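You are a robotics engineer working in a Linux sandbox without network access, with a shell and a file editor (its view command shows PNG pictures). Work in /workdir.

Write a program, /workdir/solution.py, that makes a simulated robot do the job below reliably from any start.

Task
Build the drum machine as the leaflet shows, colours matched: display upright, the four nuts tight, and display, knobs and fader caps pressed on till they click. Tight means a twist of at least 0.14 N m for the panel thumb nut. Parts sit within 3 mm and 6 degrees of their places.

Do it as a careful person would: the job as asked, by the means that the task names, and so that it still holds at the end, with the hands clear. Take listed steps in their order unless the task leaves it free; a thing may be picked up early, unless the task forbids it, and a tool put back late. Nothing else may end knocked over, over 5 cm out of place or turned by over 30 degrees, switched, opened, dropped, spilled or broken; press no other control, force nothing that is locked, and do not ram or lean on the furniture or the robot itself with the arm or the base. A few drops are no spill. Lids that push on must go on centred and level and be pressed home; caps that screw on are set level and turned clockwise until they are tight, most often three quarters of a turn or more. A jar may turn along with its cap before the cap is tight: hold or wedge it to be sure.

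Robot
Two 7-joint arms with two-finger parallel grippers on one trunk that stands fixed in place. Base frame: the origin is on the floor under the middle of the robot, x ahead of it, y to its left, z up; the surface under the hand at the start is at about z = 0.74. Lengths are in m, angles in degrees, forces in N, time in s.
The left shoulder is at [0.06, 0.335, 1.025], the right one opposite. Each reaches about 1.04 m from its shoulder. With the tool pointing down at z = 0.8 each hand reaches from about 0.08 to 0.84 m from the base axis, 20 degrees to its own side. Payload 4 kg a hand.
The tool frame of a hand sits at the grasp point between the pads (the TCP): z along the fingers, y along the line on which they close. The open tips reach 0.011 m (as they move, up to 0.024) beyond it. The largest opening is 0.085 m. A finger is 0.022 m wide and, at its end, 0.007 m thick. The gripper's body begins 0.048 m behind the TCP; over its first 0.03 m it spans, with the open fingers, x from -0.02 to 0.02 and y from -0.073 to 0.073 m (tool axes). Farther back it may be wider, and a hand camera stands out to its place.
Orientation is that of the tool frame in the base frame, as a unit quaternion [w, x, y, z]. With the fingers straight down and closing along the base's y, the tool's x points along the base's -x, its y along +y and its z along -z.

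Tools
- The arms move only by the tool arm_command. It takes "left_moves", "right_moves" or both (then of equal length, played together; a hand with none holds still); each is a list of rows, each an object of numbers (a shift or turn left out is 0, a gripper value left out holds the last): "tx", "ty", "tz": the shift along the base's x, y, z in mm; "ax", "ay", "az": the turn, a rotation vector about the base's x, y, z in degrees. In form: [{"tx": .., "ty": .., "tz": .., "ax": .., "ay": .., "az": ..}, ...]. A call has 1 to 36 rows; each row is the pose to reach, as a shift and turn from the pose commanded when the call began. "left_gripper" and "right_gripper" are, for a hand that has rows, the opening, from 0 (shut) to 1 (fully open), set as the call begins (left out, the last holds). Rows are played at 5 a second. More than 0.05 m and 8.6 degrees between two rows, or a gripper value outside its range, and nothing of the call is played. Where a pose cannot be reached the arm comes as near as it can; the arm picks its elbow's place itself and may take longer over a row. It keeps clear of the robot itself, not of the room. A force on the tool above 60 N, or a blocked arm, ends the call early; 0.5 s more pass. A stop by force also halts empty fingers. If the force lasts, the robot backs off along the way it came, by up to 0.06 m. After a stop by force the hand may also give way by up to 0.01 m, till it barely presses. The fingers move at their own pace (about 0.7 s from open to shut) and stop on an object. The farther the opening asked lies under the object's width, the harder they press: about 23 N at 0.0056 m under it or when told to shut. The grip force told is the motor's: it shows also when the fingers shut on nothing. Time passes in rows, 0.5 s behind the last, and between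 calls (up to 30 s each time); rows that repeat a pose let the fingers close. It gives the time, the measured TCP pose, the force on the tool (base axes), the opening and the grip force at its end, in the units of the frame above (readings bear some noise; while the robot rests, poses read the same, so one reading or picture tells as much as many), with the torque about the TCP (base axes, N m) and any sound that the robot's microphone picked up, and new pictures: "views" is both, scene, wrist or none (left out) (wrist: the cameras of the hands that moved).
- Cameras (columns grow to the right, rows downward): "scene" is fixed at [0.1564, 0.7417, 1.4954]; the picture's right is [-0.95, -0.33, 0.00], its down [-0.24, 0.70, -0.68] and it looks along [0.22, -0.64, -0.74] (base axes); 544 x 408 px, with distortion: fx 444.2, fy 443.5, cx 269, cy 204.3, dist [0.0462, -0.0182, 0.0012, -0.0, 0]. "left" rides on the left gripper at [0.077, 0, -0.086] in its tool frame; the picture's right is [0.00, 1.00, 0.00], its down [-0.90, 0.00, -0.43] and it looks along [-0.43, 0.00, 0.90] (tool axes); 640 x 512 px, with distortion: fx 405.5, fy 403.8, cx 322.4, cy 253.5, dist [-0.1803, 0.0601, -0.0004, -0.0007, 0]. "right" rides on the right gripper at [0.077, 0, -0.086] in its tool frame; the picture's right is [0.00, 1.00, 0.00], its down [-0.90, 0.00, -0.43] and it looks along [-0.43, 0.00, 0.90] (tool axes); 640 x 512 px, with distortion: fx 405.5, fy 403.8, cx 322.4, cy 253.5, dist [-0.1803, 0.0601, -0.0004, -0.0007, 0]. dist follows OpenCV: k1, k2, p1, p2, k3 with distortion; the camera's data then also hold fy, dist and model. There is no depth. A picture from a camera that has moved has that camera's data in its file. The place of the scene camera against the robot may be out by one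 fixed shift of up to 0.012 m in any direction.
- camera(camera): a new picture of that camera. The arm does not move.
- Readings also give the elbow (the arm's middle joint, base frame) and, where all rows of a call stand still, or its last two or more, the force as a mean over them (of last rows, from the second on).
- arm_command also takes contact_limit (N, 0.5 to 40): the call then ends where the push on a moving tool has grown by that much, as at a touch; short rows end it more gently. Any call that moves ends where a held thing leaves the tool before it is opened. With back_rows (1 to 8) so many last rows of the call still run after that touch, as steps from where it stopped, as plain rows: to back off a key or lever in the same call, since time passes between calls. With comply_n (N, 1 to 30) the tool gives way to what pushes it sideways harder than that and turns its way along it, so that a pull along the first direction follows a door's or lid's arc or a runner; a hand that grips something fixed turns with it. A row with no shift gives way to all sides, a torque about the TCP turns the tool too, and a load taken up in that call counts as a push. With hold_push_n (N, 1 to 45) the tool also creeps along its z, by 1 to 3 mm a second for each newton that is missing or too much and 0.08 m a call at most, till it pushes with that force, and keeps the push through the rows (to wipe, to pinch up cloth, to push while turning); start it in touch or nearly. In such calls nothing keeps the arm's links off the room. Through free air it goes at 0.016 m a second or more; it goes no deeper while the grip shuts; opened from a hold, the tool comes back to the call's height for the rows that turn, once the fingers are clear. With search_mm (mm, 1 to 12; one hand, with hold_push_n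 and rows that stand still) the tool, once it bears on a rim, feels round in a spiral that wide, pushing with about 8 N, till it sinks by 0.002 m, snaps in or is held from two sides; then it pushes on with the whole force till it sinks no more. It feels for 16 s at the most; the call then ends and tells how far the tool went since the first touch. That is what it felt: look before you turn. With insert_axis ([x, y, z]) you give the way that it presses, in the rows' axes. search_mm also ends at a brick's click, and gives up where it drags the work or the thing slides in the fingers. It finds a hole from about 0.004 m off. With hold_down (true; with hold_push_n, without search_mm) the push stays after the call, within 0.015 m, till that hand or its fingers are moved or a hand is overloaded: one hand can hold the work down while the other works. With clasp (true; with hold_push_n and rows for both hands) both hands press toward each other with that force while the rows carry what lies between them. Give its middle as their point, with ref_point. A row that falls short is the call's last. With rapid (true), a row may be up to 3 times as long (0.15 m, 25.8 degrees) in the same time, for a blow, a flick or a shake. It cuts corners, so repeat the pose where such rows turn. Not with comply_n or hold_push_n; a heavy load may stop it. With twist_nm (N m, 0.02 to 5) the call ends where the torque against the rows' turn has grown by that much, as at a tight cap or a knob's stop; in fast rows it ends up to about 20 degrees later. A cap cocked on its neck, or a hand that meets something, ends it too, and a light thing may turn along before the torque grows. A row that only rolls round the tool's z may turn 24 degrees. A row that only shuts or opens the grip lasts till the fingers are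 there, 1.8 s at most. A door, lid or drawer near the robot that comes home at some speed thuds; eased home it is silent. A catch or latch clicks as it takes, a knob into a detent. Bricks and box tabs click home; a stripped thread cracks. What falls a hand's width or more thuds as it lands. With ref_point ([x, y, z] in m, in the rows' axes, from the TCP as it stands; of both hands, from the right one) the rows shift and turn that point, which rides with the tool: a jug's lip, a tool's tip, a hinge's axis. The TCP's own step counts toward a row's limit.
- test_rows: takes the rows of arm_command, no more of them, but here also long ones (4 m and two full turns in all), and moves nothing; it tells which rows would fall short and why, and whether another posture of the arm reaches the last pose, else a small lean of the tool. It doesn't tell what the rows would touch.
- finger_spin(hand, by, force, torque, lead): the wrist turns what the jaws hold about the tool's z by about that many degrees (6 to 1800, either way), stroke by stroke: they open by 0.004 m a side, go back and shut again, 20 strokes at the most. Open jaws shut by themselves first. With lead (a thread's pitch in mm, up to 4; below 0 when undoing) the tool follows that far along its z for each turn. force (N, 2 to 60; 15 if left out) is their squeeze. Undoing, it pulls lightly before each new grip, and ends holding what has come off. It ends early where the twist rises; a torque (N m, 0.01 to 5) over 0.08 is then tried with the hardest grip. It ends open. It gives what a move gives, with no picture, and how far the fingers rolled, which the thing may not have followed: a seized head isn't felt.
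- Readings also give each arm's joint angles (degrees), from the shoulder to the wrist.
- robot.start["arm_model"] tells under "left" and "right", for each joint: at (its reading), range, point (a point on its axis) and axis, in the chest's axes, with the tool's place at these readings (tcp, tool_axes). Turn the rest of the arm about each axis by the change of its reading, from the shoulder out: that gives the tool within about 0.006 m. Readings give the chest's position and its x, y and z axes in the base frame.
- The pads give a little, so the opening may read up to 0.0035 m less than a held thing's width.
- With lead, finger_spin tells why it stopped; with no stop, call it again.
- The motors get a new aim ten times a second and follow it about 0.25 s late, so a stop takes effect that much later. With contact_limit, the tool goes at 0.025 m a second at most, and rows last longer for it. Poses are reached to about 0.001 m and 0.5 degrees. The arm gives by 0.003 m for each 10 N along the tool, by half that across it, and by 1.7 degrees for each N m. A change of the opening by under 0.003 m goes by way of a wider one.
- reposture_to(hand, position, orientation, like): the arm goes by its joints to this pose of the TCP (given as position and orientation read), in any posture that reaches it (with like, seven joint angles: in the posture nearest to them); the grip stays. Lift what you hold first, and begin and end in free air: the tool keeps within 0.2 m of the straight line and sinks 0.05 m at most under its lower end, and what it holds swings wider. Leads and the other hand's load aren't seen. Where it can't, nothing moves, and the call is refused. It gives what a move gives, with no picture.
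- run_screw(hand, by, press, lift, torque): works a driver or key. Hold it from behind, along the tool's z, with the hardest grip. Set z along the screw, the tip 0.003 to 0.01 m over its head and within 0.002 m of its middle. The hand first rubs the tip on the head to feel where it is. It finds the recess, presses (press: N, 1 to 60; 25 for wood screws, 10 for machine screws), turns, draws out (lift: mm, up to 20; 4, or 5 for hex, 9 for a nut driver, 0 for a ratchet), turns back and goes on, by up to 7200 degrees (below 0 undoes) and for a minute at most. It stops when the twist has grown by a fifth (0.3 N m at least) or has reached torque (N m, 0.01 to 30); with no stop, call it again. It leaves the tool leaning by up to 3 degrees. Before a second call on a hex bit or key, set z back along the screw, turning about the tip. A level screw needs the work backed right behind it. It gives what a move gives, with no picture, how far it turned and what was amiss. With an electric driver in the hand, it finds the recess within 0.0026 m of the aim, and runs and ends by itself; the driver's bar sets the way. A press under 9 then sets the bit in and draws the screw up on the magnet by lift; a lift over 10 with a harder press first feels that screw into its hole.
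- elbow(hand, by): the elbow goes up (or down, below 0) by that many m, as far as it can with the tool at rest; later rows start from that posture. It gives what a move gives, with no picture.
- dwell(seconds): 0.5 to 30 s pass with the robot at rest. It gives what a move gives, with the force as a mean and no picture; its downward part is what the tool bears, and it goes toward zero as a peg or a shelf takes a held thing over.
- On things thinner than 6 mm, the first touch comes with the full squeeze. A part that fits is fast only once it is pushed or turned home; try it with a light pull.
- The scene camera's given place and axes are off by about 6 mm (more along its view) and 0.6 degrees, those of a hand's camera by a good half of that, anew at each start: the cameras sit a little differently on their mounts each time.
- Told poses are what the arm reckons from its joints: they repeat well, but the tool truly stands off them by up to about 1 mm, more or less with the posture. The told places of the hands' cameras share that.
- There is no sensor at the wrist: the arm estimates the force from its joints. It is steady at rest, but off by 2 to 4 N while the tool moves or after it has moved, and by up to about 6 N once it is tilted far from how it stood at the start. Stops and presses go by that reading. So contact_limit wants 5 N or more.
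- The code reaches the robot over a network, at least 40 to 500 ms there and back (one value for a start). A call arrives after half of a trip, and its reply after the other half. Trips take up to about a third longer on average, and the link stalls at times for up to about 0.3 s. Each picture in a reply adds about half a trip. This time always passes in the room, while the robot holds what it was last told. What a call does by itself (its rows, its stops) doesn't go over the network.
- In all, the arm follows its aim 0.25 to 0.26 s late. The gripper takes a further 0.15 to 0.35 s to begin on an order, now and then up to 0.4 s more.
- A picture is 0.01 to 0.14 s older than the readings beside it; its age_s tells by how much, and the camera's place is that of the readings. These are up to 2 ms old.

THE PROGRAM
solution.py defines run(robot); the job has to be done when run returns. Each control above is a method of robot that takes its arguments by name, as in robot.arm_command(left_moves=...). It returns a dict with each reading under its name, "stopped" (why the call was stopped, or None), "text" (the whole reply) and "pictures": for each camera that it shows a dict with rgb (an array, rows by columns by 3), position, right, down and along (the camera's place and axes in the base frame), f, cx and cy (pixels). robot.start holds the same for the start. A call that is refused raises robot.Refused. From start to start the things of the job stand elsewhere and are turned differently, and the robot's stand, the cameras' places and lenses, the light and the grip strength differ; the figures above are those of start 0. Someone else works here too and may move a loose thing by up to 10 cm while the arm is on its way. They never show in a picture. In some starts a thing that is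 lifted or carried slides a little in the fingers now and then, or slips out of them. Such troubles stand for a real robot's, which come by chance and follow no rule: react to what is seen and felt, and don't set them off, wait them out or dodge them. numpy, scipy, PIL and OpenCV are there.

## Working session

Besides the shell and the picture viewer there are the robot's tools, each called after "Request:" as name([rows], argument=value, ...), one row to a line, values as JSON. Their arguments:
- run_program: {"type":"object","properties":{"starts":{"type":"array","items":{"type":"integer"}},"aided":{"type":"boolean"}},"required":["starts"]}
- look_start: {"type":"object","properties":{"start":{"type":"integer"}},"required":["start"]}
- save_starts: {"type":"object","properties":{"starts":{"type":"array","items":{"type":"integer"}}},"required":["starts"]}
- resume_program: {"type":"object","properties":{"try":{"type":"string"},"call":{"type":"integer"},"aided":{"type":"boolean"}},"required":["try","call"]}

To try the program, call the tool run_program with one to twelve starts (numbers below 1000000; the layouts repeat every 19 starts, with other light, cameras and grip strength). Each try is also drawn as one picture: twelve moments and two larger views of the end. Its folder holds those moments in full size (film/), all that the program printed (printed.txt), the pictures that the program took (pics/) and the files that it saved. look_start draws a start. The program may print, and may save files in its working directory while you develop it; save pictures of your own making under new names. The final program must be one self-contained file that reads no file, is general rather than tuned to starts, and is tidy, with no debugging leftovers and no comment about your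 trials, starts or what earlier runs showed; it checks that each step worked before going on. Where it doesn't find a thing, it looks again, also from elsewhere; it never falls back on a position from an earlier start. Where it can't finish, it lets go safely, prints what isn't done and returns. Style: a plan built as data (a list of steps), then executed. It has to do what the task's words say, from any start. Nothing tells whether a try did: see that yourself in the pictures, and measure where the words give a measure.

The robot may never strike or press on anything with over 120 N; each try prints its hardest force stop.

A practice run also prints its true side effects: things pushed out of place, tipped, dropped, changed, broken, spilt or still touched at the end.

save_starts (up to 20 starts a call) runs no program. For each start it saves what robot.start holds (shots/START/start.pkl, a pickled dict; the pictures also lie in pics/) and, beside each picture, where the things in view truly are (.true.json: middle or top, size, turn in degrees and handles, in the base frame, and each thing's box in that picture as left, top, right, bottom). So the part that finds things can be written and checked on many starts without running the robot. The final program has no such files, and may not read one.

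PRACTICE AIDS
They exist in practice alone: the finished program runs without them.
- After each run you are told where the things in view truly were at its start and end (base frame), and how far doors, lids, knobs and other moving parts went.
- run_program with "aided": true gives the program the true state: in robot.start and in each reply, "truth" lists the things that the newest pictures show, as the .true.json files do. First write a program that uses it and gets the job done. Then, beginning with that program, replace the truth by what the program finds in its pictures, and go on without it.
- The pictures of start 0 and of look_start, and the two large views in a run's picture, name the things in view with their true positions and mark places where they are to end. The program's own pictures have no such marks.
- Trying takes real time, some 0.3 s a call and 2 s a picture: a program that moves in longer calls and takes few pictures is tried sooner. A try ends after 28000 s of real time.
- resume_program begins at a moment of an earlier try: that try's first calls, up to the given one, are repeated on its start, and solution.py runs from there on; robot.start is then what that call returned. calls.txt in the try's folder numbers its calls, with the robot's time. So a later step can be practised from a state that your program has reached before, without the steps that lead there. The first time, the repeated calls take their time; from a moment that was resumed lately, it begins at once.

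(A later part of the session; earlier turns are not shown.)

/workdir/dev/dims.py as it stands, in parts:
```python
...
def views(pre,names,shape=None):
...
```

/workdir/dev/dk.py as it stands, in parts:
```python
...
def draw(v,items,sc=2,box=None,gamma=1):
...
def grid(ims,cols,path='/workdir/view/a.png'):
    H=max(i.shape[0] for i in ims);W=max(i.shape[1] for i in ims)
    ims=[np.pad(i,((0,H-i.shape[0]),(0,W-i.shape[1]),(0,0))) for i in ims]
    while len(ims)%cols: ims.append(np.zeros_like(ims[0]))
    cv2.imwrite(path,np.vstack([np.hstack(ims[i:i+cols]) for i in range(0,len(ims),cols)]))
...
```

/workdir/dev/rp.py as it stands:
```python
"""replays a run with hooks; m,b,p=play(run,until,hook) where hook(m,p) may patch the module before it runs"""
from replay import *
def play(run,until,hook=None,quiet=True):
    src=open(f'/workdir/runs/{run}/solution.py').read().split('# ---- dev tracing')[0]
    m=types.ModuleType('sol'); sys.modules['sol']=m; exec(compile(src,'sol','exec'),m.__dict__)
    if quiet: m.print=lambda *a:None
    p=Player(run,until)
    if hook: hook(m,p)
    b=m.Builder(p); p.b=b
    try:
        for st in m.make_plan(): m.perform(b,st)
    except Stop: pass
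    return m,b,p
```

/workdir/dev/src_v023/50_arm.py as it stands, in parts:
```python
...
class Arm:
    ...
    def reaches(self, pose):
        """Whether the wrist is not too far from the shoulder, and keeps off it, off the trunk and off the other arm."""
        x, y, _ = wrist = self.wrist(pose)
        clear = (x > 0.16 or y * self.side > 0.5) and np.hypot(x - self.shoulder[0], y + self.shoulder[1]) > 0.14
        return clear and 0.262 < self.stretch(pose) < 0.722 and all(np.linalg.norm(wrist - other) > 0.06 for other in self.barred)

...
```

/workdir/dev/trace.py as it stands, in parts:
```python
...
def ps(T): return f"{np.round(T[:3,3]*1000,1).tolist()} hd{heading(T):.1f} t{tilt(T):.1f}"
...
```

```bash
cd /workdir; for s in 49 51 38; do n=$(grep -n "did not take" runs/023_start$s/log.txt | head -1| cut -d: -f1); sed -n $((n-9)),$((n+6))p runs/023_start$s/log.txt | cut -c1-200; echo; done; grep -n "does not look\|lowered False\|search_mm" runs/023*/log.txt | cut -c1-220 | head -90
```

```text
[657 #198]     looks_seated s0.75 [1.3, -0.8, 0.4] hd-1.3 t0.0
[657 #198]     does not look seated
[666 #200]     study>deck s0.92 [0.2, 0.0, 0.2] hd0.0 t0.0
[666 #200]     seen 2v at [570, 100, 784]: 1.42 e0.43 yellow knob [568, 98, 788] t165 | 1.42 e0.69 yellow nut [569, 100, 789] t3
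[670 #201]     study>deck s0.86 [-0.0, -0.0, 0.0] hd0.0 t0.0
[670 #201]     seen 3v at [570, 100, 784]: 1.46 e0.37 yellow knob [569, 100, 788] t174 | 1.46 e0.63 yellow nut [569, 100, 789] t2
[690 #204]     seen 2v at [234, -184, 749]: 1.88 e0.72 yellow nut [234, -186, 746] t2 | 1.45 e0.27 yellow nut [234, -186, 747] t173
[690 #204]   removal yellow knob [569, 100, 788] t174: [364.0, 54.0, 767.3] hd0.0 t180.0
[698 #205]     confirm s0.36 [-1.6, 0.5, 0.1] hd4.3 t0.5
[707 #209] !! SETBACK the grip did not take
[714 #211]     study>deck s0.89 [0.0, 1.8, -0.3] hd-0.0 t0.0
[714 #211]     seen 2v at [571, 100, 788]: 1.46 e0.42 yellow knob [570, 99, 787] t171 | 1.45 e0.42 yellow knob [570, 99, 788] t168
[718 #212]     study>deck s0.89 [-0.0, -0.0, 0.0] hd-0.0 t0.0
[718 #212]     seen 3v at [571, 100, 788]: 1.49 e0.69 yellow nut [571, 100, 788] t2 | 1.47 e0.67 yellow nut [571, 100, 788] t4
[722 #213]     confirm>deck s0.92 [0.0, 0.1, 0.1] hd0.0 t0.0
[727 #215]     grasped w0.0198

[517 #172]     looks_seated s0.68 [1.8, -3.8, -5.7] hd-5.2 t0.0
[517 #172]     does not look seated
[524 #174]     study>deck s0.79 [0.3, -0.3, -0.3] hd0.0 t0.0
[524 #174]     seen 2v at [653, 101, 784]: 1.52 e0.41 yellow knob [651, 102, 787] t174 | 1.50 e0.39 yellow knob [650, 102, 787] t170
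[528 #175]     study>deck s0.81 [-0.0, -0.0, 0.0] hd-0.0 t0.0
[528 #175]     seen 3v at [653, 101, 784]: 1.45 e0.35 yellow knob [650, 101, 787] t170 | 1.45 e0.34 yellow knob [651, 102, 787] t175
[536 #177]     seen 2v at [340, -34, 749]: 1.81 e0.63 yellow nut [338, -34, 745] t2 | 1.71 e0.58 yellow nut [338, -34, 745] t7
[536 #177]   removal yellow knob [650, 101, 788] t170: [448.0, 34.0, 767.3] hd0.0 t180.0
[543 #178]     confirm s0.36 [-0.5, 0.3, 0.0] hd-14.2 t2.4
[550 #182] !! SETBACK the grip did not take
[557 #184]     study>deck s0.82 [-0.2, 0.0, -0.3] hd-0.0 t0.0
[557 #184]     seen 2v at [650, 101, 788]: 1.09 e0.32 yellow nut [652, 101, 789] t24 | 0.81 e0.24 yellow nut [650, 101, 790] t96
[562 #185]     study>deck s0.78 [-0.0, -0.0, -0.1] hd0.0 t0.0
[562 #185]     seen 3v at [650, 101, 788]: 1.28 e0.56 yellow nut [651, 102, 788] t4 | 1.28 e0.39 yellow nut [651, 101, 788] t19
[566 #186]     confirm>deck s0.70 [-0.6, 0.1, 0.2] hd-0.1 t0.0
[570 #188]     grasped w0.0197

[538 #185]     arm_comma left {'twist_nm': 0.35} [601.8, 152.8, 803.5] F [-2.7, -0.9, 0.1] w 0.0197 Tz -0.16 j7 96 []
[549 #189]     arm_comma left {'twist_nm': 0.35} [601.8, 152.9, 803.8] F [-3.4, 2.0, -1.0] w 0.0199 Tz -0.03 j7 96 []
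[561 #193]     arm_comma left {'twist_nm': 0.35} [601.4, 152.8, 803.3] F [-1.0, 0.4, -0.7] w 0.0197 Tz -0.03 j7 94 []
[609 #195]     finger_sp left  [601.3, 152.6, 802.2] F [-0.1, 0.5, -0.7] w 0.0293 ['fingers rolled: 412.0', 'strokes: 4', 'stopped: the twist at the wrist rose to the torque asked for']
[612 #197] STEP fit the front left nut
[621 #199]     seen 2v at [395, -159, 758]: 1.98 e0.79 yellow knob [395, -158, 758] t0 | 1.61 e0.85 yellow knob [395, -158, 756] t180
[628 #201]     seen 2v at [279, -159, 749]: 1.82 e0.68 yellow nut [280, -159, 746] t3 | 1.81 e0.67 yellow nut [280, -159, 746] t3
[628 #201]   plan yellow nut [280, -159, 746] t0: left seat cost0.0 w0.019/0.027 lean0
[631 #202]     confirm s0.63 [-0.3, 0.1, -0.0] hd1.8 t0.0
[638 #206] !! SETBACK the grip did not take
[646 #208]     seen 2v at [280, -159, 746]: 
[662 #213]     seen 2v at [289, -129, 749]: 1.89 e0.71 yellow nut [290, -130, 746] t3 | 1.88 e0.70 yellow nut [290, -130, 745] t4
[662 #213]   plan yellow nut [290, -130, 746] t0: left seat cost0.0 w0.019/0.027 lean0
[665 #214]     confirm s0.71 [0.2, -0.2, -0.0] hd1.2 t0.0
[669 #216]     grasped w0.0197
[674 #218]     in hand [-0.1, -0.0, 0.1] hd0.0 t0.0

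runs/023_start41/log.txt:155:[790 #232]     does not look seated
runs/023_start41/log.txt:197:[1142 #326]     arm_comma right {'hold_push_n': 10, 'search_mm': 3} [682.7, -114.6, 809.1] F [1.6, -0.7, 1.7] w 0.0185 ['the right tool went since the first touch: [-0.0004, -0.0002, -0.0005]
runs/023_start41/log.txt:201:[1145 #328]     does not look seated
runs/023_start46/log.txt:139:[678 #207]     arm_comma right {'hold_push_n': 10, 'search_mm': 3} [515.3, 16.5, 809.4] F [0.4, 0.6, 2.2] w 0.0184 ['the right tool went since the first touch: [-0.0003, -0.0003, -0.0009]', '
runs/023_start48/log.txt:159:[930 #262]     arm_comma left {'hold_push_n': 10, 'search_mm': 3} [559.8, 98.3, 808.5] F [2.1, 1.0, -0.4] w 0.0184 ['the left tool went since the first touch: [0.0003, 0.0001, -0.0014]', 'sto
runs/023_start48/log.txt:186:[1173 #324]     arm_comma left {'hold_push_n': 10, 'search_mm': 3} [559.3, -125.5, 806.8] F [-5.6, 2.7, 9.2] w 0.0184 ['the left tool went since the first touch: [-0.001, 0.0006, -0.0029]']
runs/023_start49/log.txt:140:[657 #198]     does not look seated
runs/023_start49/log.txt:192:[1044 #305]     arm_comma left {'hold_push_n': 10, 'search_mm': 3} [428.9, -125.2, 808.7] F [4.1, -1.8, 0.4] w 0.0182 ['the left tool went since the first touch: [-0.0019, 0.0011, -0.0007]', 
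runs/023_start49/log.txt:214:[1217 #352]     arm_comma left {'hold_push_n': 10, 'search_mm': 3} [573.2, -123.0, 809.1] F [1.5, -0.9, 1.5] w 0.0201 ['the left tool went since the first touch: [-0.0007, 0.0002, -0.0007]', 
runs/023_start51/log.txt:130:[514 #170]     arm_comma left {'hold_push_n': 10, 'search_mm': 3} [649.2, 102.3, 809.6] F [0.8, -1.6, -0.4] w 0.0187 ['the left tool went since the first touch: [-0.0036, 0.0001, -0.0004]', '
runs/023_start51/log.txt:134:[517 #172]     does not look seated
runs/023_start51/log.txt:164:[714 #228]     arm_comma left {'hold_push_n': 10, 'search_mm': 3} [506.2, 101.8, 809.0] F [0.0, -0.8, -1.0] w 0.0185 ['the left tool went since the first touch: [-0.0004, 0.0001, -0.0004]', '
runs/023_start51/log.txt:187:[893 #277]     arm_comma left {'hold_push_n': 10, 'search_mm': 3} [507.5, -121.3, 809.7] F [-1.7, 0.1, 0.7] w 0.0185 ['the left tool went since the first touch: [-0.0011, 0.0007, -0.0002]', '
runs/023_start51/log.txt:211:[1074 #328]     arm_comma right {'hold_push_n': 10, 'search_mm': 3} [649.9, -123.1, 808.5] F [-1.8, -1.1, 2.4] w 0.0187 ['the right tool went since the first touch: [-0.002, -0.0023, -0.0006]
runs/023_start52/log.txt:133:[587 #191]     arm_comma left {'hold_push_n': 10, 'search_mm': 3} [601.1, 201.8, 807.3] F [-0.7, 0.2, 0.5] w 0.0198 ['the left tool went since the first touch: [-0.001, 0.0004, -0.0021]', 'st
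runs/023_start52/log.txt:160:[796 #250]     arm_comma left {'hold_push_n': 10, 'search_mm': 3} [458.5, 202.0, 808.2] F [-5.4, 4.1, 8.8] w 0.0182 ['the left tool went since the first touch: [0.0, -0.0001, -0.0013]']
runs/023_start52/log.txt:164:[800 #252]     does not look seated
runs/023_start52/log.txt:195:[927 #296]     does not look seated
runs/023_start52/log.txt:269:[1352 #419]     arm_comma right {'hold_push_n': 10, 'search_mm': 3} [360.1, 62.4, 821.8] F [-3.4, -3.6, 6.7] w 0.0182 ['the right tool went since the first touch: [-0.0009, 0.0059, -0.0004]']
runs/023_start52/log.txt:270:[1352 #419]     lowered False [-0.5, 6.5, 11.0] hd-0.4 t0.3 F[-3.4, -3.6, 6.7]
runs/023_start52/log.txt:276:[1377 #424]     arm_comma right {'hold_push_n': 10, 'search_mm': 3} [361.3, 61.3, 821.8] F [-1.3, -3.8, 6.6] w 0.0182 ['the right tool went since the first touch: [-0.0006, 0.0058, -0.0004]']
runs/023_start52/log.txt:277:[1377 #424]     lowered False [0.7, 5.9, 13.0] hd-0.5 t0.3 F[-1.3, -3.8, 6.6]
runs/023_start52/log.txt:302:[1569 #479]     arm_comma right {'hold_push_n': 10, 'search_mm': 3} [496.9, -123.0, 820.5] F [-2.1, 1.9, 4.8] w 0.0182 ['the right tool went since the first touch: [0.0007, 0.0001, -0.0016]']
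runs/023_start52/log.txt:303:[1569 #479]     lowered False [1.1, 1.5, 7.4] hd-0.9 t0.1 F[-2.1, 1.9, 4.8]
runs/023_start52/log.txt:309:[1586 #484]     arm_comma right {'hold_push_n': 10, 'search_mm': 3} [492.0, -118.8, 814.1] F [1.3, -1.3, -0.9] w 0.0182 ['the right tool went since the first touch: [-0.0021, 0.0041, -0.0099]
runs/023_start52/log.txt:313:[1589 #486]     does not look seated
runs/023_start52/log.txt:330:[1656 #511]     arm_comma right {'hold_push_n': 10, 'search_mm': 3} [498.2, -129.0, 819.5] F [0.1, -2.0, -0.9] w 0.0182 ['the right tool went since the first touch: [0.0004, 0.0004, -0.0007]'
runs/023_start52/log.txt:334:[1659 #513]     does not look seated
runs/023_start52/log.txt:345:[1704 #524]     arm_comma right {'hold_push_n': 10, 'search_mm': 3} [495.4, -129.2, 820.1] F [-5.5, 1.2, 6.3] w 0.0182 ['the right tool went since the first touch: [0.0002, 0.0001, -0.001]']
runs/023_start54/log.txt:117:[634 #185]     does not look seated
runs/023_start54/log.txt:143:[821 #236]     does not look seated
runs/023_start54/log.txt:159:[900 #259]     arm_comma right {'hold_push_n': 10, 'search_mm': 3} [469.3, 104.9, 806.6] F [-1.6, -1.5, 9.0] w 0.0191 ['the right tool went since the first touch: [-0.0007, -0.0006, -0.0026]'
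runs/023_start54/log.txt:163:[903 #261]     does not look seated
runs/023_start54/log.txt:207:[1246 #358]     arm_comma right {'hold_push_n': 10, 'search_mm': 3} [611.9, -120.4, 808.9] F [1.9, 2.2, 1.4] w 0.0185 ['the right tool went since the first touch: [-0.0013, -0.0009, -0.0006]'
runs/023_start55/log.txt:182:[1133 #311]     arm_comma left {'hold_push_n': 10, 'search_mm': 3} [458.2, -21.9, 810.0] F [0.7, -0.9, 0.6] w 0.0184 ['the left tool went since the first touch: [-0.0005, 0.0004, -0.0002]', '
runs/023_start55/log.txt:204:[1312 #358]     arm_comma left {'hold_push_n': 10, 'search_mm': 3} [600.0, -22.2, 809.3] F [1.1, -0.1, -1.3] w 0.0184 ['the left tool went since the first touch: [-0.0006, 0.0002, -0.0003]', 
runs/023_start56/log.txt:179:[910 #276]     arm_comma right {'hold_push_n': 10, 'search_mm': 3} [561.8, -72.5, 806.5] F [-1.2, -2.7, 6.5] w 0.0185 ['the right tool went since the first touch: [0.001, 0.0002, -0.0024]']
runs/023_start56/log.txt:206:[1128 #337]     arm_comma right {'hold_push_n': 10, 'search_mm': 3} [705.7, -71.9, 808.7] F [-1.0, -1.3, 0.5] w 0.0185 ['the right tool went since the first touch: [0.0006, 0.001, -0.0008]', 
```

```bash
cd /workdir/dev; grep -h "not where" ../runs/02*/printed.txt | sort | uniq -c; cat > t_a.py <<'E'
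from rp import *
def hook(m,p):
    tr=m.track
    def track(views,shape,pose,reaches,*a,**k):
        out=tr(views,shape,pose,reaches,*a,**k)
        if reaches[0]==28: print(p.n,'start',ps(pose),'->',ps(out[0]),round(out[1],2)); fits.append((views[0],shape,pose,out[0]))
        return out
    m.track=track
fits=[]
m,b,p=play('023_start54',70,hook)
grid([draw(v,[(s,q)],sc=1) for v,s,p0,q in fits[5:10]]+[draw(fits[5][0],[(fits[5][1],fits[5][2])],sc=1)],3)
E
python3 t_a.py 2>&1 | tail -40
```

```text
      3 calibrate the left camera: the board is not where it was
      6 calibrate the right camera: the panel is not where it was
      1 fit the blue knob: the knob is not where it was
      1 fit the display: the display is not where it was
      1 fit the front left nut: the nut is not where it was
      2 fit the front left nut: the panel is not where it was
      1 fit the front right nut: the panel is not where it was
16 start [ 562.31 -295.98  763.49] hd -90.30 tilt 0.54 -> [ 554.   -293.76  761.45] hd -90.24 tilt 0.44 0.97
16 start [ 562.31 -295.98  763.49] hd -90.30 tilt 0.54 -> [ 557.31 -293.24  760.68] hd -90.17 tilt 0.44 0.96
16 start [ 562.31 -295.98  763.49] hd -90.30 tilt 0.54 -> [ 560.29 -295.21  762.01] hd -90.27 tilt 0.50 0.95
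16 start [ 562.31 -295.98  763.49] hd -90.30 tilt 0.54 -> [ 558.53 -298.81  761.4 ] hd -90.22 tilt 0.52 0.96
16 start [ 562.31 -295.98  763.49] hd -90.30 tilt 0.54 -> [ 555.23 -298.1   760.45] hd -90.14 tilt 0.44 0.96
22 start [569.22 281.91 761.66] hd -90.52 tilt 0.29 -> [564.7  289.68 774.7 ] hd -92.47 tilt 12.31 0.13
22 start [569.22 281.91 761.66] hd -90.52 tilt 0.29 -> [565.49 286.99 762.57] hd -90.61 tilt 3.44 0.4
22 start [569.22 281.91 761.66] hd -90.52 tilt 0.29 -> [568.95 281.54 762.2 ] hd -90.54 tilt 0.09 0.81
22 start [569.22 281.91 761.66] hd -90.52 tilt 0.29 -> [563.16 276.93 760.88] hd -90.56 tilt 0.26 0.82
22 start [569.22 281.91 761.66] hd -90.52 tilt 0.29 -> [568.73 280.77 756.86] hd -89.14 tilt 6.91 0.25
38 start [569.49 282.45 762.25] hd -90.50 tilt 0.24 -> [565.15 289.58 772.84] hd -92.57 tilt 11.74 0.13
38 start [569.49 282.45 762.25] hd -90.50 tilt 0.24 -> [565.37 287.27 762.63] hd -90.60 tilt 3.47 0.4
38 start [569.49 282.45 762.25] hd -90.50 tilt 0.24 -> [568.83 281.43 762.15] hd -90.54 tilt 0.09 0.81
38 start [569.49 282.45 762.25] hd -90.50 tilt 0.24 -> [563.28 276.62 760.69] hd -90.57 tilt 0.27 0.82
38 start [569.49 282.45 762.25] hd -90.50 tilt 0.24 -> [567.04 280.82 757.37] hd -89.35 tilt 6.01 0.26
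53 start [570.3  282.55 762.43] hd -90.60 tilt 0.32 -> [565.12 289.59 773.25] hd -92.54 tilt 12.20 0.14
53 start [570.3  282.55 762.43] hd -90.60 tilt 0.32 -> [565.1  287.19 762.9 ] hd -90.61 tilt 3.46 0.4
53 start [570.3  282.55 762.43] hd -90.60 tilt 0.32 -> [568.73 281.49 762.  ] hd -90.51 tilt 0.08 0.81
53 start [570.3  282.55 762.43] hd -90.60 tilt 0.32 -> [563.52 276.76 760.82] hd -90.57 tilt 0.24 0.82
53 start [570.3  282.55 762.43] hd -90.60 tilt 0.32 -> [569.18 280.55 757.06] hd -89.19 tilt 7.25 0.25
69 start [569.32 282.05 761.45] hd -90.50 tilt 0.33 -> [564.81 289.47 773.1 ] hd -92.57 tilt 12.04 0.14
69 start [569.32 282.05 761.45] hd -90.50 tilt 0.33 -> [565.37 287.26 762.62] hd -90.61 tilt 3.51 0.41
69 start [569.32 282.05 761.45] hd -90.50 tilt 0.33 -> [568.98 281.41 762.05] hd -90.53 tilt 0.10 0.81
69 start [569.32 282.05 761.45] hd -90.50 tilt 0.33 -> [563.32 276.81 760.67] hd -90.54 tilt 0.29 0.82
69 start [569.32 282.05 761.45] hd -90.50 tilt 0.33 -> [558.21 280.19 759.07] hd -90.54 tilt 0.35 0.82
```

View /workdir/view/a.png

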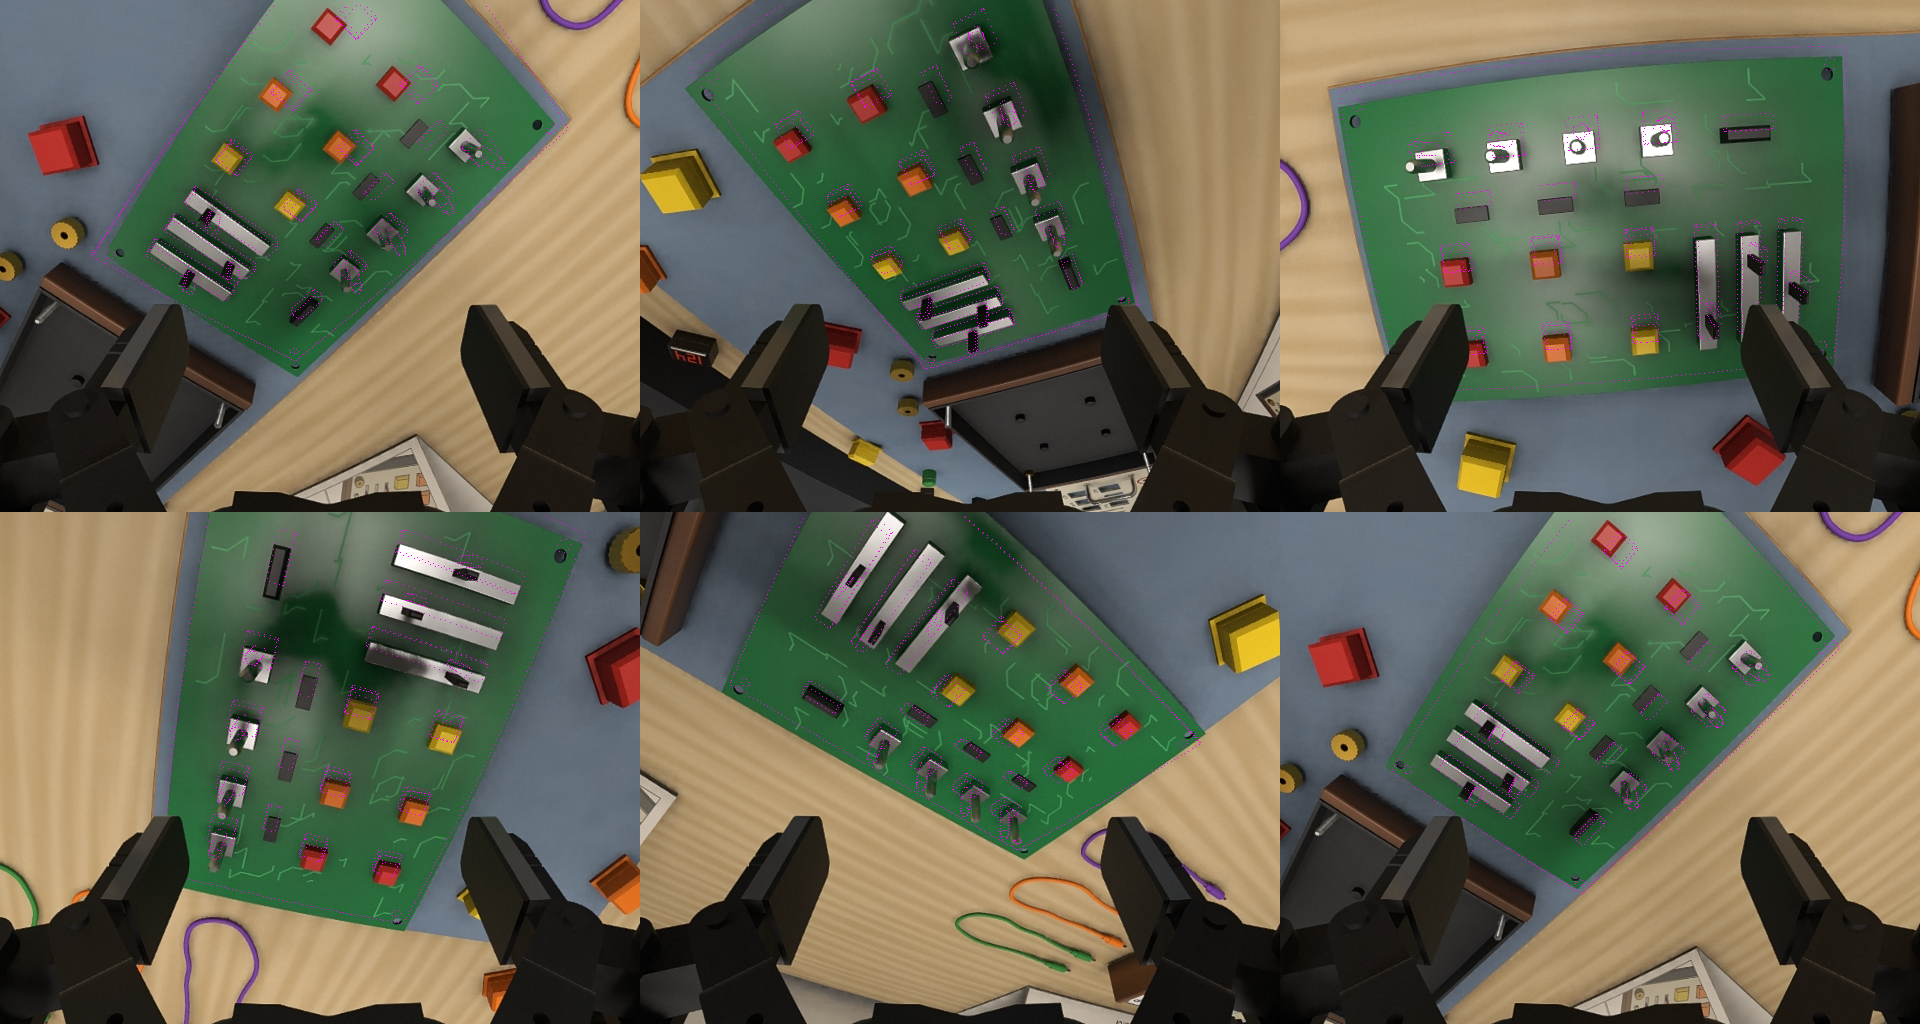

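```bash
cd /workdir; wc -l src/*; cat src/10_geometry.py src/20_shapes.py src/24_colour.py src/26_kit.py
```

```text
    82 src/10_geometry.py
    90 src/20_shapes.py
    48 src/24_colour.py
   209 src/26_kit.py
   205 src/30_camera.py
   233 src/40_bench.py
   165 src/42_recognise.py
    31 src/45_relief.py
   249 src/50_arm.py
   226 src/60_rig.py
   256 src/70_grips.py
   370 src/80_builder.py
    55 src/90_plan.py
  2219 total
import itertools
from dataclasses import dataclass, field
from functools import cache, cached_property, partial

import cv2
import numpy as np
from scipy.spatial.transform import Rotation

MM = 0.001
X, Y, Z = np.eye(3)
HANDS = ("left", "right")


class Setback(Exception):
    """A step did not work out as meant."""


# ---------------------------------------------------------------- frames

def unit(v):
    v = np.asarray(v, float)
    return v / (np.linalg.norm(v, axis=-1, keepdims=True) + 1e-12)


def frame(rot=None, pos=(0, 0, 0)):
    pose = np.eye(4)
    if rot is not None:
        pose[:3, :3] = rot
    pose[:3, 3] = pos
    return pose


def turn(axis, degrees):
    return Rotation.from_rotvec(unit(axis) * degrees, degrees=True).as_matrix()


def turn_vector(rot):
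    return Rotation.from_matrix(rot).as_rotvec(degrees=True)


def shift(x=0.0, y=0.0, z=0.0):
    return frame(None, (x, y, z))


def inverse(pose):
    return np.linalg.inv(pose)


def carry(pose, points):
    return np.asarray(points) @ pose[:3, :3].T + pose[:3, 3]


def nudge(pose, step):
    """The pose moved in its own axes by a shift (m) and a rotation vector (rad)."""
    return pose @ frame(cv2.Rodrigues(np.array(step[3:6], float))[0], step[:3])


def blend(a, b, share):
    spin = turn_vector(b[:3, :3] @ a[:3, :3].T)
    return frame(turn(spin, np.linalg.norm(spin) * share) @ a[:3, :3], a[:3, 3] + (b[:3, 3] - a[:3, 3]) * share)


def twist_of(pose):
    """The step that nudges the identity into this pose."""
    return np.r_[pose[:3, 3], np.radians(turn_vector(pose[:3, :3]))]


def heading(pose):
    return np.degrees(np.arctan2(pose[1, 0] - pose[0, 1], pose[0, 0] + pose[1, 1]))


def tilt(pose):
    return np.degrees(np.arccos(np.clip(pose[2, 2], -1, 1)))


def level(pose):
    return frame(turn(Z, heading(pose)), pose[:3, 3])


def gap(a, b):
    """Distance (m) and angle (degrees) between two poses."""
    return np.linalg.norm(a[:3, 3] - b[:3, 3]), np.linalg.norm(turn_vector(a[:3, :3] @ b[:3, :3].T))


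# ---------------------------------------------------------------- shapes

def oblong(width, depth, x=0.0, y=0.0):
    return np.array([[-1, -1], [1, -1], [1, 1], [-1, 1]]) * [width / 2, depth / 2] + [x, y]


def circle(diameter, x=0.0, y=0.0, corners=32):
    a = np.arange(corners) * 2 * np.pi / corners
    return np.c_[np.cos(a), np.sin(a)] * diameter / 2 + [x, y]


def at_height(outline, z):
    return np.c_[outline, np.full(len(outline), z)] * MM


class Solid:
    """A convex body between two level outlines, in mm. `plain` ones hide things but show no edges."""

    def __init__(self, outline, bottom, top, upper=None, plain=False):
        low, high = at_height(outline, bottom), at_height(outline if upper is None else upper, top)
        low2, high2 = np.roll(low, -1, 0), np.roll(high, -1, 0)
        sides = unit(np.cross(low2 - low, high - low))
        self.corners = np.r_[low, high]
        self.centre = self.corners.mean(0)
        self.radius = np.linalg.norm(self.corners - self.centre, axis=1).max()
        self.normals = np.r_[sides, [Z, -Z]]
        self.offsets = np.r_[(sides * low).sum(1), top * MM, -bottom * MM]
        self.edges = []
        for i in range(0 if plain else len(low)):
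            self.edges += [(low[i], low2[i], sides[i], -Z, False), (high[i], high2[i], sides[i], Z, False),
                           (low[i], high[i], sides[i], sides[i - 1], len(low) > 8)]

    def depth(self, points):
        """How far the points lie inside; negative outside."""
        return (self.offsets - points @ self.normals.T).min(-1)

    def hides(self, points, eye):
        room = self.offsets - 0.00005 - points @ self.normals.T
        rate = (eye - points) @ self.normals.T
        with np.errstate(divide="ignore", invalid="ignore"):
            t = room / rate
        enter = np.where(rate < 0, t, 0).max(1)
        leave = np.where(rate > 0, t, 1).min(1)
        return (np.maximum(enter, 0) < leave) & ~((rate == 0) & (room < 0)).any(1)


class Shape:
    """Solids and flat marks, with points spread along all their edges."""

    def __init__(self, solids, marks=(), spacing=1.5):
        self.solids = solids
        self.marks = [Solid(outline + 1.5 * unit(outline - outline.mean(0)), z - 1, z, plain=True) for outline, z, _ in marks]
        self.corners = np.concatenate([s.corners for s in solids])
        edges = [e for s in solids for e in s.edges]
        for outline, z, facing in marks:
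            ring = at_height(outline, z)
            edges += [(a, b, Z * facing, Z * facing, False) for a, b in zip(ring, np.roll(ring, -1, 0))]
        rows, owed = [], 0.0
        for a, b, first, second, smooth in edges:
            share = np.linalg.norm(b - a) / (spacing * MM)
            if smooth:
                count = max(1, round(share))
            else:
                count = int(owed + share + 0.5)
                owed += share - count
            for k in range(count):
                rows.append(np.r_[a + (b - a) * (k + 0.5) / count, unit(b - a), first, second, smooth])
        rows = np.array(rows)
        self.points, self.along, self.first, self.second = (rows[:, i:i + 3] for i in (0, 3, 6, 9))
        self.smooth = rows[:, 12] > 0

    def hidden(self, points, eye, solids=None):
        hidden = np.zeros(len(points), bool)
        sight = unit(eye - points)
        for solid in solids or self.solids:
            offset = solid.centre - points
            near = np.flatnonzero(~hidden & ((offset ** 2).sum(1) - (offset * sight).sum(1) ** 2 < solid.radius ** 2))
            if len(near):
                hidden[near] = solid.hides(points[near], eye)
        return hidden

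    def visible(self, eye):
        """Indices of the edge points seen from `eye`, and which of them lie on an outline."""
        a = (self.first * (eye - self.points)).sum(1) > 0
        b = (self.second * (eye - self.points)).sum(1) > 0
        index = np.flatnonzero(np.where(self.smooth, a != b, a | b))
        index = index[~self.hidden(self.points[index], eye)]
        return index, (a != b)[index]


# ---------------------------------------------------------------- colours
# A tint is (log red/green, log blue/green); light is log green. A colour cast only shifts them.

UNSEEN, OTHER, BLUE_MAT, WOOD, CREAM, BLACK, RED, ORANGE, YELLOW, GREEN, BLUE = LABELS = range(11)
COLOUR_NAMES = {RED: "red", ORANGE: "orange", YELLOW: "yellow", GREEN: "green", BLUE: "blue"}
BACKDROPS = {BLUE_MAT: (-0.14, 0.10, 0.0), WOOD: (0.11, -0.28, 0.19), CREAM: (0.04, -0.13, 0.33)}
GLARE = 235
HUES = {RED: (-32, 25), ORANGE: (-68, -32), YELLOW: (-104, -68), GREEN: (-172, -112), BLUE: (95, 160)}


def tint_and_light(rgb):
    logs = np.log(cv2.GaussianBlur(rgb.astype(np.float32), (0, 0), 0.7) + 8)
    return logs[..., [0, 2]] - logs[..., 1:2], logs[..., 1]


def find_cast(views):
    """The shift of tints under which these pictures of one camera show mat, table and panel."""
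    tints = np.concatenate([tint_and_light(v.rgb)[0][v.clear & (v.rgb[..., 1] > 70) & (v.rgb.max(2) < 250)] for v in views])
    bins = np.linspace(-0.41, 0.41, 42)
    counts = [np.histogram2d(*(tints[::7] - known[:2]).T, (bins, bins))[0] for known in BACKDROPS.values()]
    votes = sum(np.sqrt(cv2.GaussianBlur(count, (0, 0), 1.2)) for count in counts)
    casts = np.stack(np.meshgrid(*[bins[1:] - 0.01] * 2, indexing="ij"), -1).reshape(-1, 2)
    return casts[np.argmax(votes.ravel() * np.exp(-0.5 * (casts ** 2).sum(1) / 0.35 ** 2))]


def balance(rgb, clear, cast):
    """Tint and light of each pixel, with the cast taken out and the lit mat at light 0."""
    tint, light = tint_and_light(rgb)
    tint -= cast
    lit = clear & (light > 4.2)
    tints, lights = tint[lit][::7], light[lit][::7]
    levels = np.concatenate([lights[np.linalg.norm(tints - known[:2], axis=1) < 0.06] - known[2] for known in BACKDROPS.values()])
    return tint, light - (np.percentile(levels, 60) if len(levels) > 300 else 4.95)


def label_colours(tint, light):
    labels = np.full(light.shape, OTHER, np.uint8)
    strength = np.linalg.norm(tint, axis=-1)
    hue = np.degrees(np.arctan2(tint[..., 1], tint[..., 0]))
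    distances = np.stack([np.linalg.norm(tint - known[:2], axis=-1) for known in BACKDROPS.values()])
    for k, (label, known) in enumerate(BACKDROPS.items()):
        labels[(distances.argmin(0) == k) & (distances[k] < 0.13) & (light > known[2] - (0.5 if label == CREAM else 1.2))] = label
    labels[(light < -1.25) | ((light < -0.3) & (np.linalg.norm(tint - [0, -0.02], axis=-1) < 0.085))] = BLACK
    for label, (low, high) in HUES.items():
        labels[(hue > low) & (hue <= high) & (strength > {BLUE: 0.34, GREEN: 0.22}.get(label, 0.52))] = label
    return labels


# ---------------------------------------------------------------- the kit, in mm
# Axes as in the leaflet's view from above: x to the right, y to the rear, z up.
# Board and panel have their origin in the middle of the top face, the rest in the middle of the foot.

POSTS = {"rear left": (-112, 72), "front left": (-112, -72), "front right": (112, -72), "rear right": (112, 72)}
PAD_COLUMNS = {RED: -72, ORANGE: -28, YELLOW: 16}
PAD_ROWS = {"rear": -6, "front": -50}
STEMS = [(x, y) for y in PAD_ROWS.values() for x in PAD_COLUMNS.values()]
SHAFTS = {RED: (-74, 46), YELLOW: (-40, 46), GREEN: (-6, 46), BLUE: (28, 46)}
HEADER = (69, 46)
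LEVERS = {"left": (47, -40), "middle": (68, -12), "right": (89, -28)}
BOARD_IN_CASE, PANEL_IN_CASE = 14, 29
NAME_ON_CASE = (-108, -28, -85, 16)     # from x, to x, y and z of the lettering on the front wall
THREAD_PITCH, THREAD_TURNS = 0.5, 6
STIFF, TIGHT, BARELY_TIGHT = 0.35, 0.2, 0.16    # N m


def peg(outline, tip, bottom, shoulder, top):
    return [Solid(outline, bottom, shoulder), Solid(outline, shoulder, top, tip)]


CASE_WALLS = ([Solid(oblong(9, 171.8, x, 0), 0, 24.8) for x in (-130.4, 130.4)] +
              [Solid(oblong(250, 3, 0, y), 0, 26) for y in (-83.5, 83.5)] +
              [Solid(oblong(3, 164, x, 0), 0, 26) for x in (-123.5, 123.5)])


def case_shape():
    solids = CASE_WALLS + [Solid(oblong(246, 166), 0, 6.7, plain=True)]
    for x, y in POSTS.values():
        solids += [Solid(circle(11, x, y, 6), 6, 12, plain=True)] + peg(circle(5.2, x, y), circle(3.2, x, y), 12, 37.8, 40.1)
    return Shape(solids, [(oblong(243.8, 163.8), 6.8, 1)], spacing=2)


def board_shape():
    solids = [Solid(oblong(240, 160), -2, 0), Solid(oblong(22, 7, *HEADER), 0, 6)]
    solids += [Solid(oblong(16, 7, x, 21), 0, 2) for x in (-60, -20, 20)]
    for at in STEMS:
        solids += peg(oblong(13, 13, *at), oblong(9.2, 9.2, *at), 0, 4.5, 8.4)
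    for at in SHAFTS.values():
        solids += [Solid(oblong(13.8, 13.8, *at), 0, 7)] + peg(circle(5.8, *at), circle(3.6, *at), 7, 24, 27.8)
    for x, y in LEVERS.values():
        solids += [Solid(oblong(8.8, 55.8, x, -28), 0, 7.8), Solid(oblong(2.8, 5.8, x, y), 7.8, 23.2)]
    return Shape(solids, [(circle(6, *at), 0, 1) for at in POSTS.values()], spacing=2.5)


def panel_shape():
    solids = [Solid(oblong(250, 170), -3, 0)]
    for x in (-112, 112):
        solids += [Solid(oblong(8, 68, x, 0), 21, 29, plain=True)]
        solids += [Solid(oblong(8, 8, x, y), 0, 21, plain=True) for y in (-30, 30)]
    marks = [circle(5.2, *at) for at in POSTS.values()] + [oblong(28.1, 28.1, *at) for at in STEMS]
    marks += [circle(d, *at) for at in SHAFTS.values() for d in (9, 21.2, 25.8)]
    marks += [oblong(38.4, 24.4, *HEADER)] + [oblong(5.4, 47.5, x, -28) for x, _ in LEVERS.values()]
    return Shape(solids, [(m, 0, 1) for m in marks], spacing=2.5)


@dataclass
class Sign:
    """Two patches (mm) on a part's top or underside, and by how much the first is lighter, or redder, than the second."""
    inner: np.ndarray
    outer: np.ndarray
    z: float
    contrast: float
    redness: bool = False


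def dots(width, depth, x=0.0, y=0.0):
    return np.array(list(itertools.product(np.linspace(-0.5, 0.5, 13), np.linspace(-0.5, 0.5, 7)))) * [width, depth] + [x, y]


@dataclass(eq=False)
class Kind:
    name: str
    shape: Shape
    colours: tuple
    grips: dict = None      # the tool's turn about the part's z: the width between the jaws there; the best first
    tips: tuple = None      # where the finger tips hold it when it is put in place, in mm
    turns: tuple = (0,)     # the turns under which it looks and fits the same; None if it is round
    rest: float = 0.0       # how far over its seat the hand brings it without force
    push: float = 0.0       # the force that makes it click
    thumb: tuple = None     # where it may be pressed from above, in mm
    signs: tuple = ()
    accents: tuple = ()     # other colours that parts of it show

    @cached_property
    def middle(self):
        return (self.shape.corners.max(0) + self.shape.corners.min(0)) / 2

    @cached_property
    def size(self):
        return np.ptp(self.shape.corners, axis=0)

    @cached_property
    def core(self):
        """The middle of its largest piece."""
        return max(self.shape.solids, key=lambda solid: np.ptp(solid.corners, axis=0).prod()).centre


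def all_round(width):
    return dict.fromkeys(range(0, 360, 15), width)


def rails(x, length, top):
    return Kind("rails", Shape([Solid(oblong(11, length, at, 0), top - 12, top) for at in (-x, x)], spacing=20), (WOOD,))


MAT_HEIGHT = 0.0087
MAT_RIM = oblong(852, 334)
MAT = Kind("mat", Shape([Solid(oblong(846, 328), -8.7, 0)], spacing=5), (BLUE_MAT,))
CASE = Kind("case", case_shape(), (BLACK, OTHER, ORANGE), grips={0: 0.003, 180: 0.003}, tips=(0, -83.5, 14))
BOARD = Kind("board", board_shape(), (GREEN,), grips={90: 0.057, 270: 0.057}, tips=(-6, -6, 1.5), thumb=(-6, -6, 0))
PANEL = Kind("panel", panel_shape(), (CREAM,), grips={90: 0.016, 270: 0.016}, tips=(-6, -6, -4), rest=0.0115, thumb=(0, 25, 0))
RAILS = {BOARD: rails(70, 146, -2), PANEL: rails(95, 158, -3)}
PAD = Kind(
    "pad", Shape([Solid(oblong(31.2, 31.2), 0, 2.5)] + peg(oblong(25.9, 25.9), oblong(22.4, 22.4), 2.5, 17.2, 20.7), spacing=1.2),
    (RED, ORANGE, YELLOW), grips=dict.fromkeys((0, 90, 180, 270), 0.026), tips=(0, 0, 8), turns=(0, 90, 180, 270), rest=0.0008)
DISPLAY = Kind(
    "display", Shape([Solid(oblong(35.5, 21.8), 0, 9), Solid(oblong(35.5, 21.8), 9, 17.2)],
                     [(oblong(30.2, 2.5, 0, -8), 17.2, 1), (oblong(22.6, 7.6), 0, -1)], spacing=1),
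    (BLACK,), grips={0: 0.022, 180: 0.022, 90: 0.036, 270: 0.036}, tips=(0, 0, 5), rest=0.0036, push=16, thumb=(0, 0, 17.2),
    signs=(Sign(dots(26, 1, 0, -8), dots(26, 1, 0, 8.5), 17.2, 0.6), Sign(dots(22, 9, 0, 1), dots(30, 0, 0, 9.7), 17.2, 0.15, True),
           Sign(dots(22, 9), dots(30, 0, 0, 9.7), 0, 0, True)), accents=(RED, ORANGE))
NUT = Kind(
    "nut", Shape([Solid(circle(11.7), 0, 4), Solid(circle(19.5), 4, 12.8)], [(circle(5.4), 12.8, 1), (circle(5.4), 0, -1)], spacing=0.8),
    (YELLOW,), grips=all_round(0.019), tips=(0, 0, 3.5), turns=None, rest=0.003, thumb=(0, 0, 12.8),
    signs=(Sign(circle(2.5), circle(9), 12.8, -0.5), Sign(circle(2.5), circle(8.5), 0, -0.5)), accents=(ORANGE,))
KNOB = Kind(
    "knob", Shape([Solid(circle(17.5), 0, 16.6), Solid(circle(15.4), 16.6, 18.1)], spacing=0.8),
    (RED, YELLOW, GREEN, BLUE), grips=all_round(0.018), tips=(0, 0, 5), turns=None, rest=0.0015, push=13, thumb=(0, 0, 18.1),
    signs=(Sign(circle(3), circle(11), 18.1, 0), Sign(circle(3), circle(12), 0, -0.4)))
CAP = Kind(
    "fader cap", Shape([Solid(oblong(11.6, 19.6), 0, 15)], [(oblong(11, 2), 15, 1)], spacing=0.8),
    (BLACK,), grips={0: 0.020, 180: 0.020, 90: 0.012, 270: 0.012}, tips=(0, 0, 4), turns=(0, 180), rest=0.0012, push=15,
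    thumb=(0, 0, 15),
    signs=(Sign(dots(8, 0.6), np.r_[dots(8, 2, 0, -5), dots(8, 2, 0, 5)], 15, 0.5),))
SMALL_KINDS = (PAD, DISPLAY, NUT, KNOB, CAP)


@dataclass(eq=False)
class Thing:
    kind: Kind              # None for a patch of colour that has not been looked at closely
    pose: np.ndarray
    colour: int = OTHER
    breadth: float = 0.0
    fitted: bool = False    # it is in its place
    home: bool = False      # and has clicked, or is tight
    turned: float = 0.0     # by how many degrees it has been screwed on

    @property
    def place(self):
        return carry(self.pose, self.kind.middle) if self.kind else self.pose[:3, 3]

    def covers(self, points, eye, solids=None):
        """Which points this thing hides from the eye."""
        back = inverse(self.pose)
        return self.kind.shape.hidden(carry(back, points), carry(back, eye), solids)

    def spans(self, points, margin=0.0):
        """Which points lie within its outline from above."""
        return (np.abs(carry(inverse(level(self.pose)), points)[..., :2]) < self.kind.size[:2] / 2 + margin).all(-1)


# ---------------------------------------------------------------- the gripper, in its tool frame

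STROKE = 0.085


def tip_reach(width):
    """How far the finger tips stand beyond the TCP at this opening."""
    return 0.0237 - 0.0572 + np.sqrt(0.0572 ** 2 - (width / 2 - 0.007) ** 2)


def finger_shape(width, end=18):
    tip, half = tip_reach(width) / MM, width / 2 / MM
    solids = []
    for side in (-1, 1):
        pad = side * (half + 3.3)
        solids += peg(oblong(22, 6.6, 0, pad), oblong(end, 6.6, 0, pad), tip - 37.5, tip - 2.5, tip)
        solids += [Solid(oblong(15, 7, 0, side * (half + 10.1)), tip - 42, tip - 6.5, plain=True),
                   Solid(oblong(38, 75, 0, side * 40), tip - 95, tip - 38, oblong(28, 24, 0, side * (half + 12.5)), plain=True)]
    return Shape(solids, spacing=1)


HAND_BODY = [Solid(oblong(40, 146), -78, -48), Solid(circle(76, corners=12), -125, -78), Solid(oblong(25, 40, -40.5, 0), -122, -80),
             Solid(oblong(62, 46, 66, 0), -115, -80), Solid(oblong(128, 96, 16, 0), -180, -125), Solid(circle(92, corners=12), -310, -180)]


def skin(solids, spacing):
    """Points all over these solids."""
    found = []
    for solid in solids:
        low, high = solid.corners.min(0), solid.corners.max(0)
        axes = [np.linspace(a, b, 2 + int((b - a) / spacing)) for a, b in zip(low, high)]
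        points = np.stack(np.meshgrid(*axes), -1).reshape(-1, 3)
        depth = solid.depth(points)
        found += [solid.corners, points[(depth > -1e-6) & (depth < spacing / 2)]]
    return np.concatenate(found)


BODY_SKIN = skin(HAND_BODY, 0.014)


@cache
def finger_skins(millimetres):
    """Close points on the finger ends, taken as square, and wider ones on the links and the hand behind them."""
    solids = finger_shape(millimetres * MM, end=22).solids
    return skin(solids[:3] + solids[4:7], 0.0035), np.r_[skin([solids[3], solids[7]], 0.014), BODY_SKIN]
```

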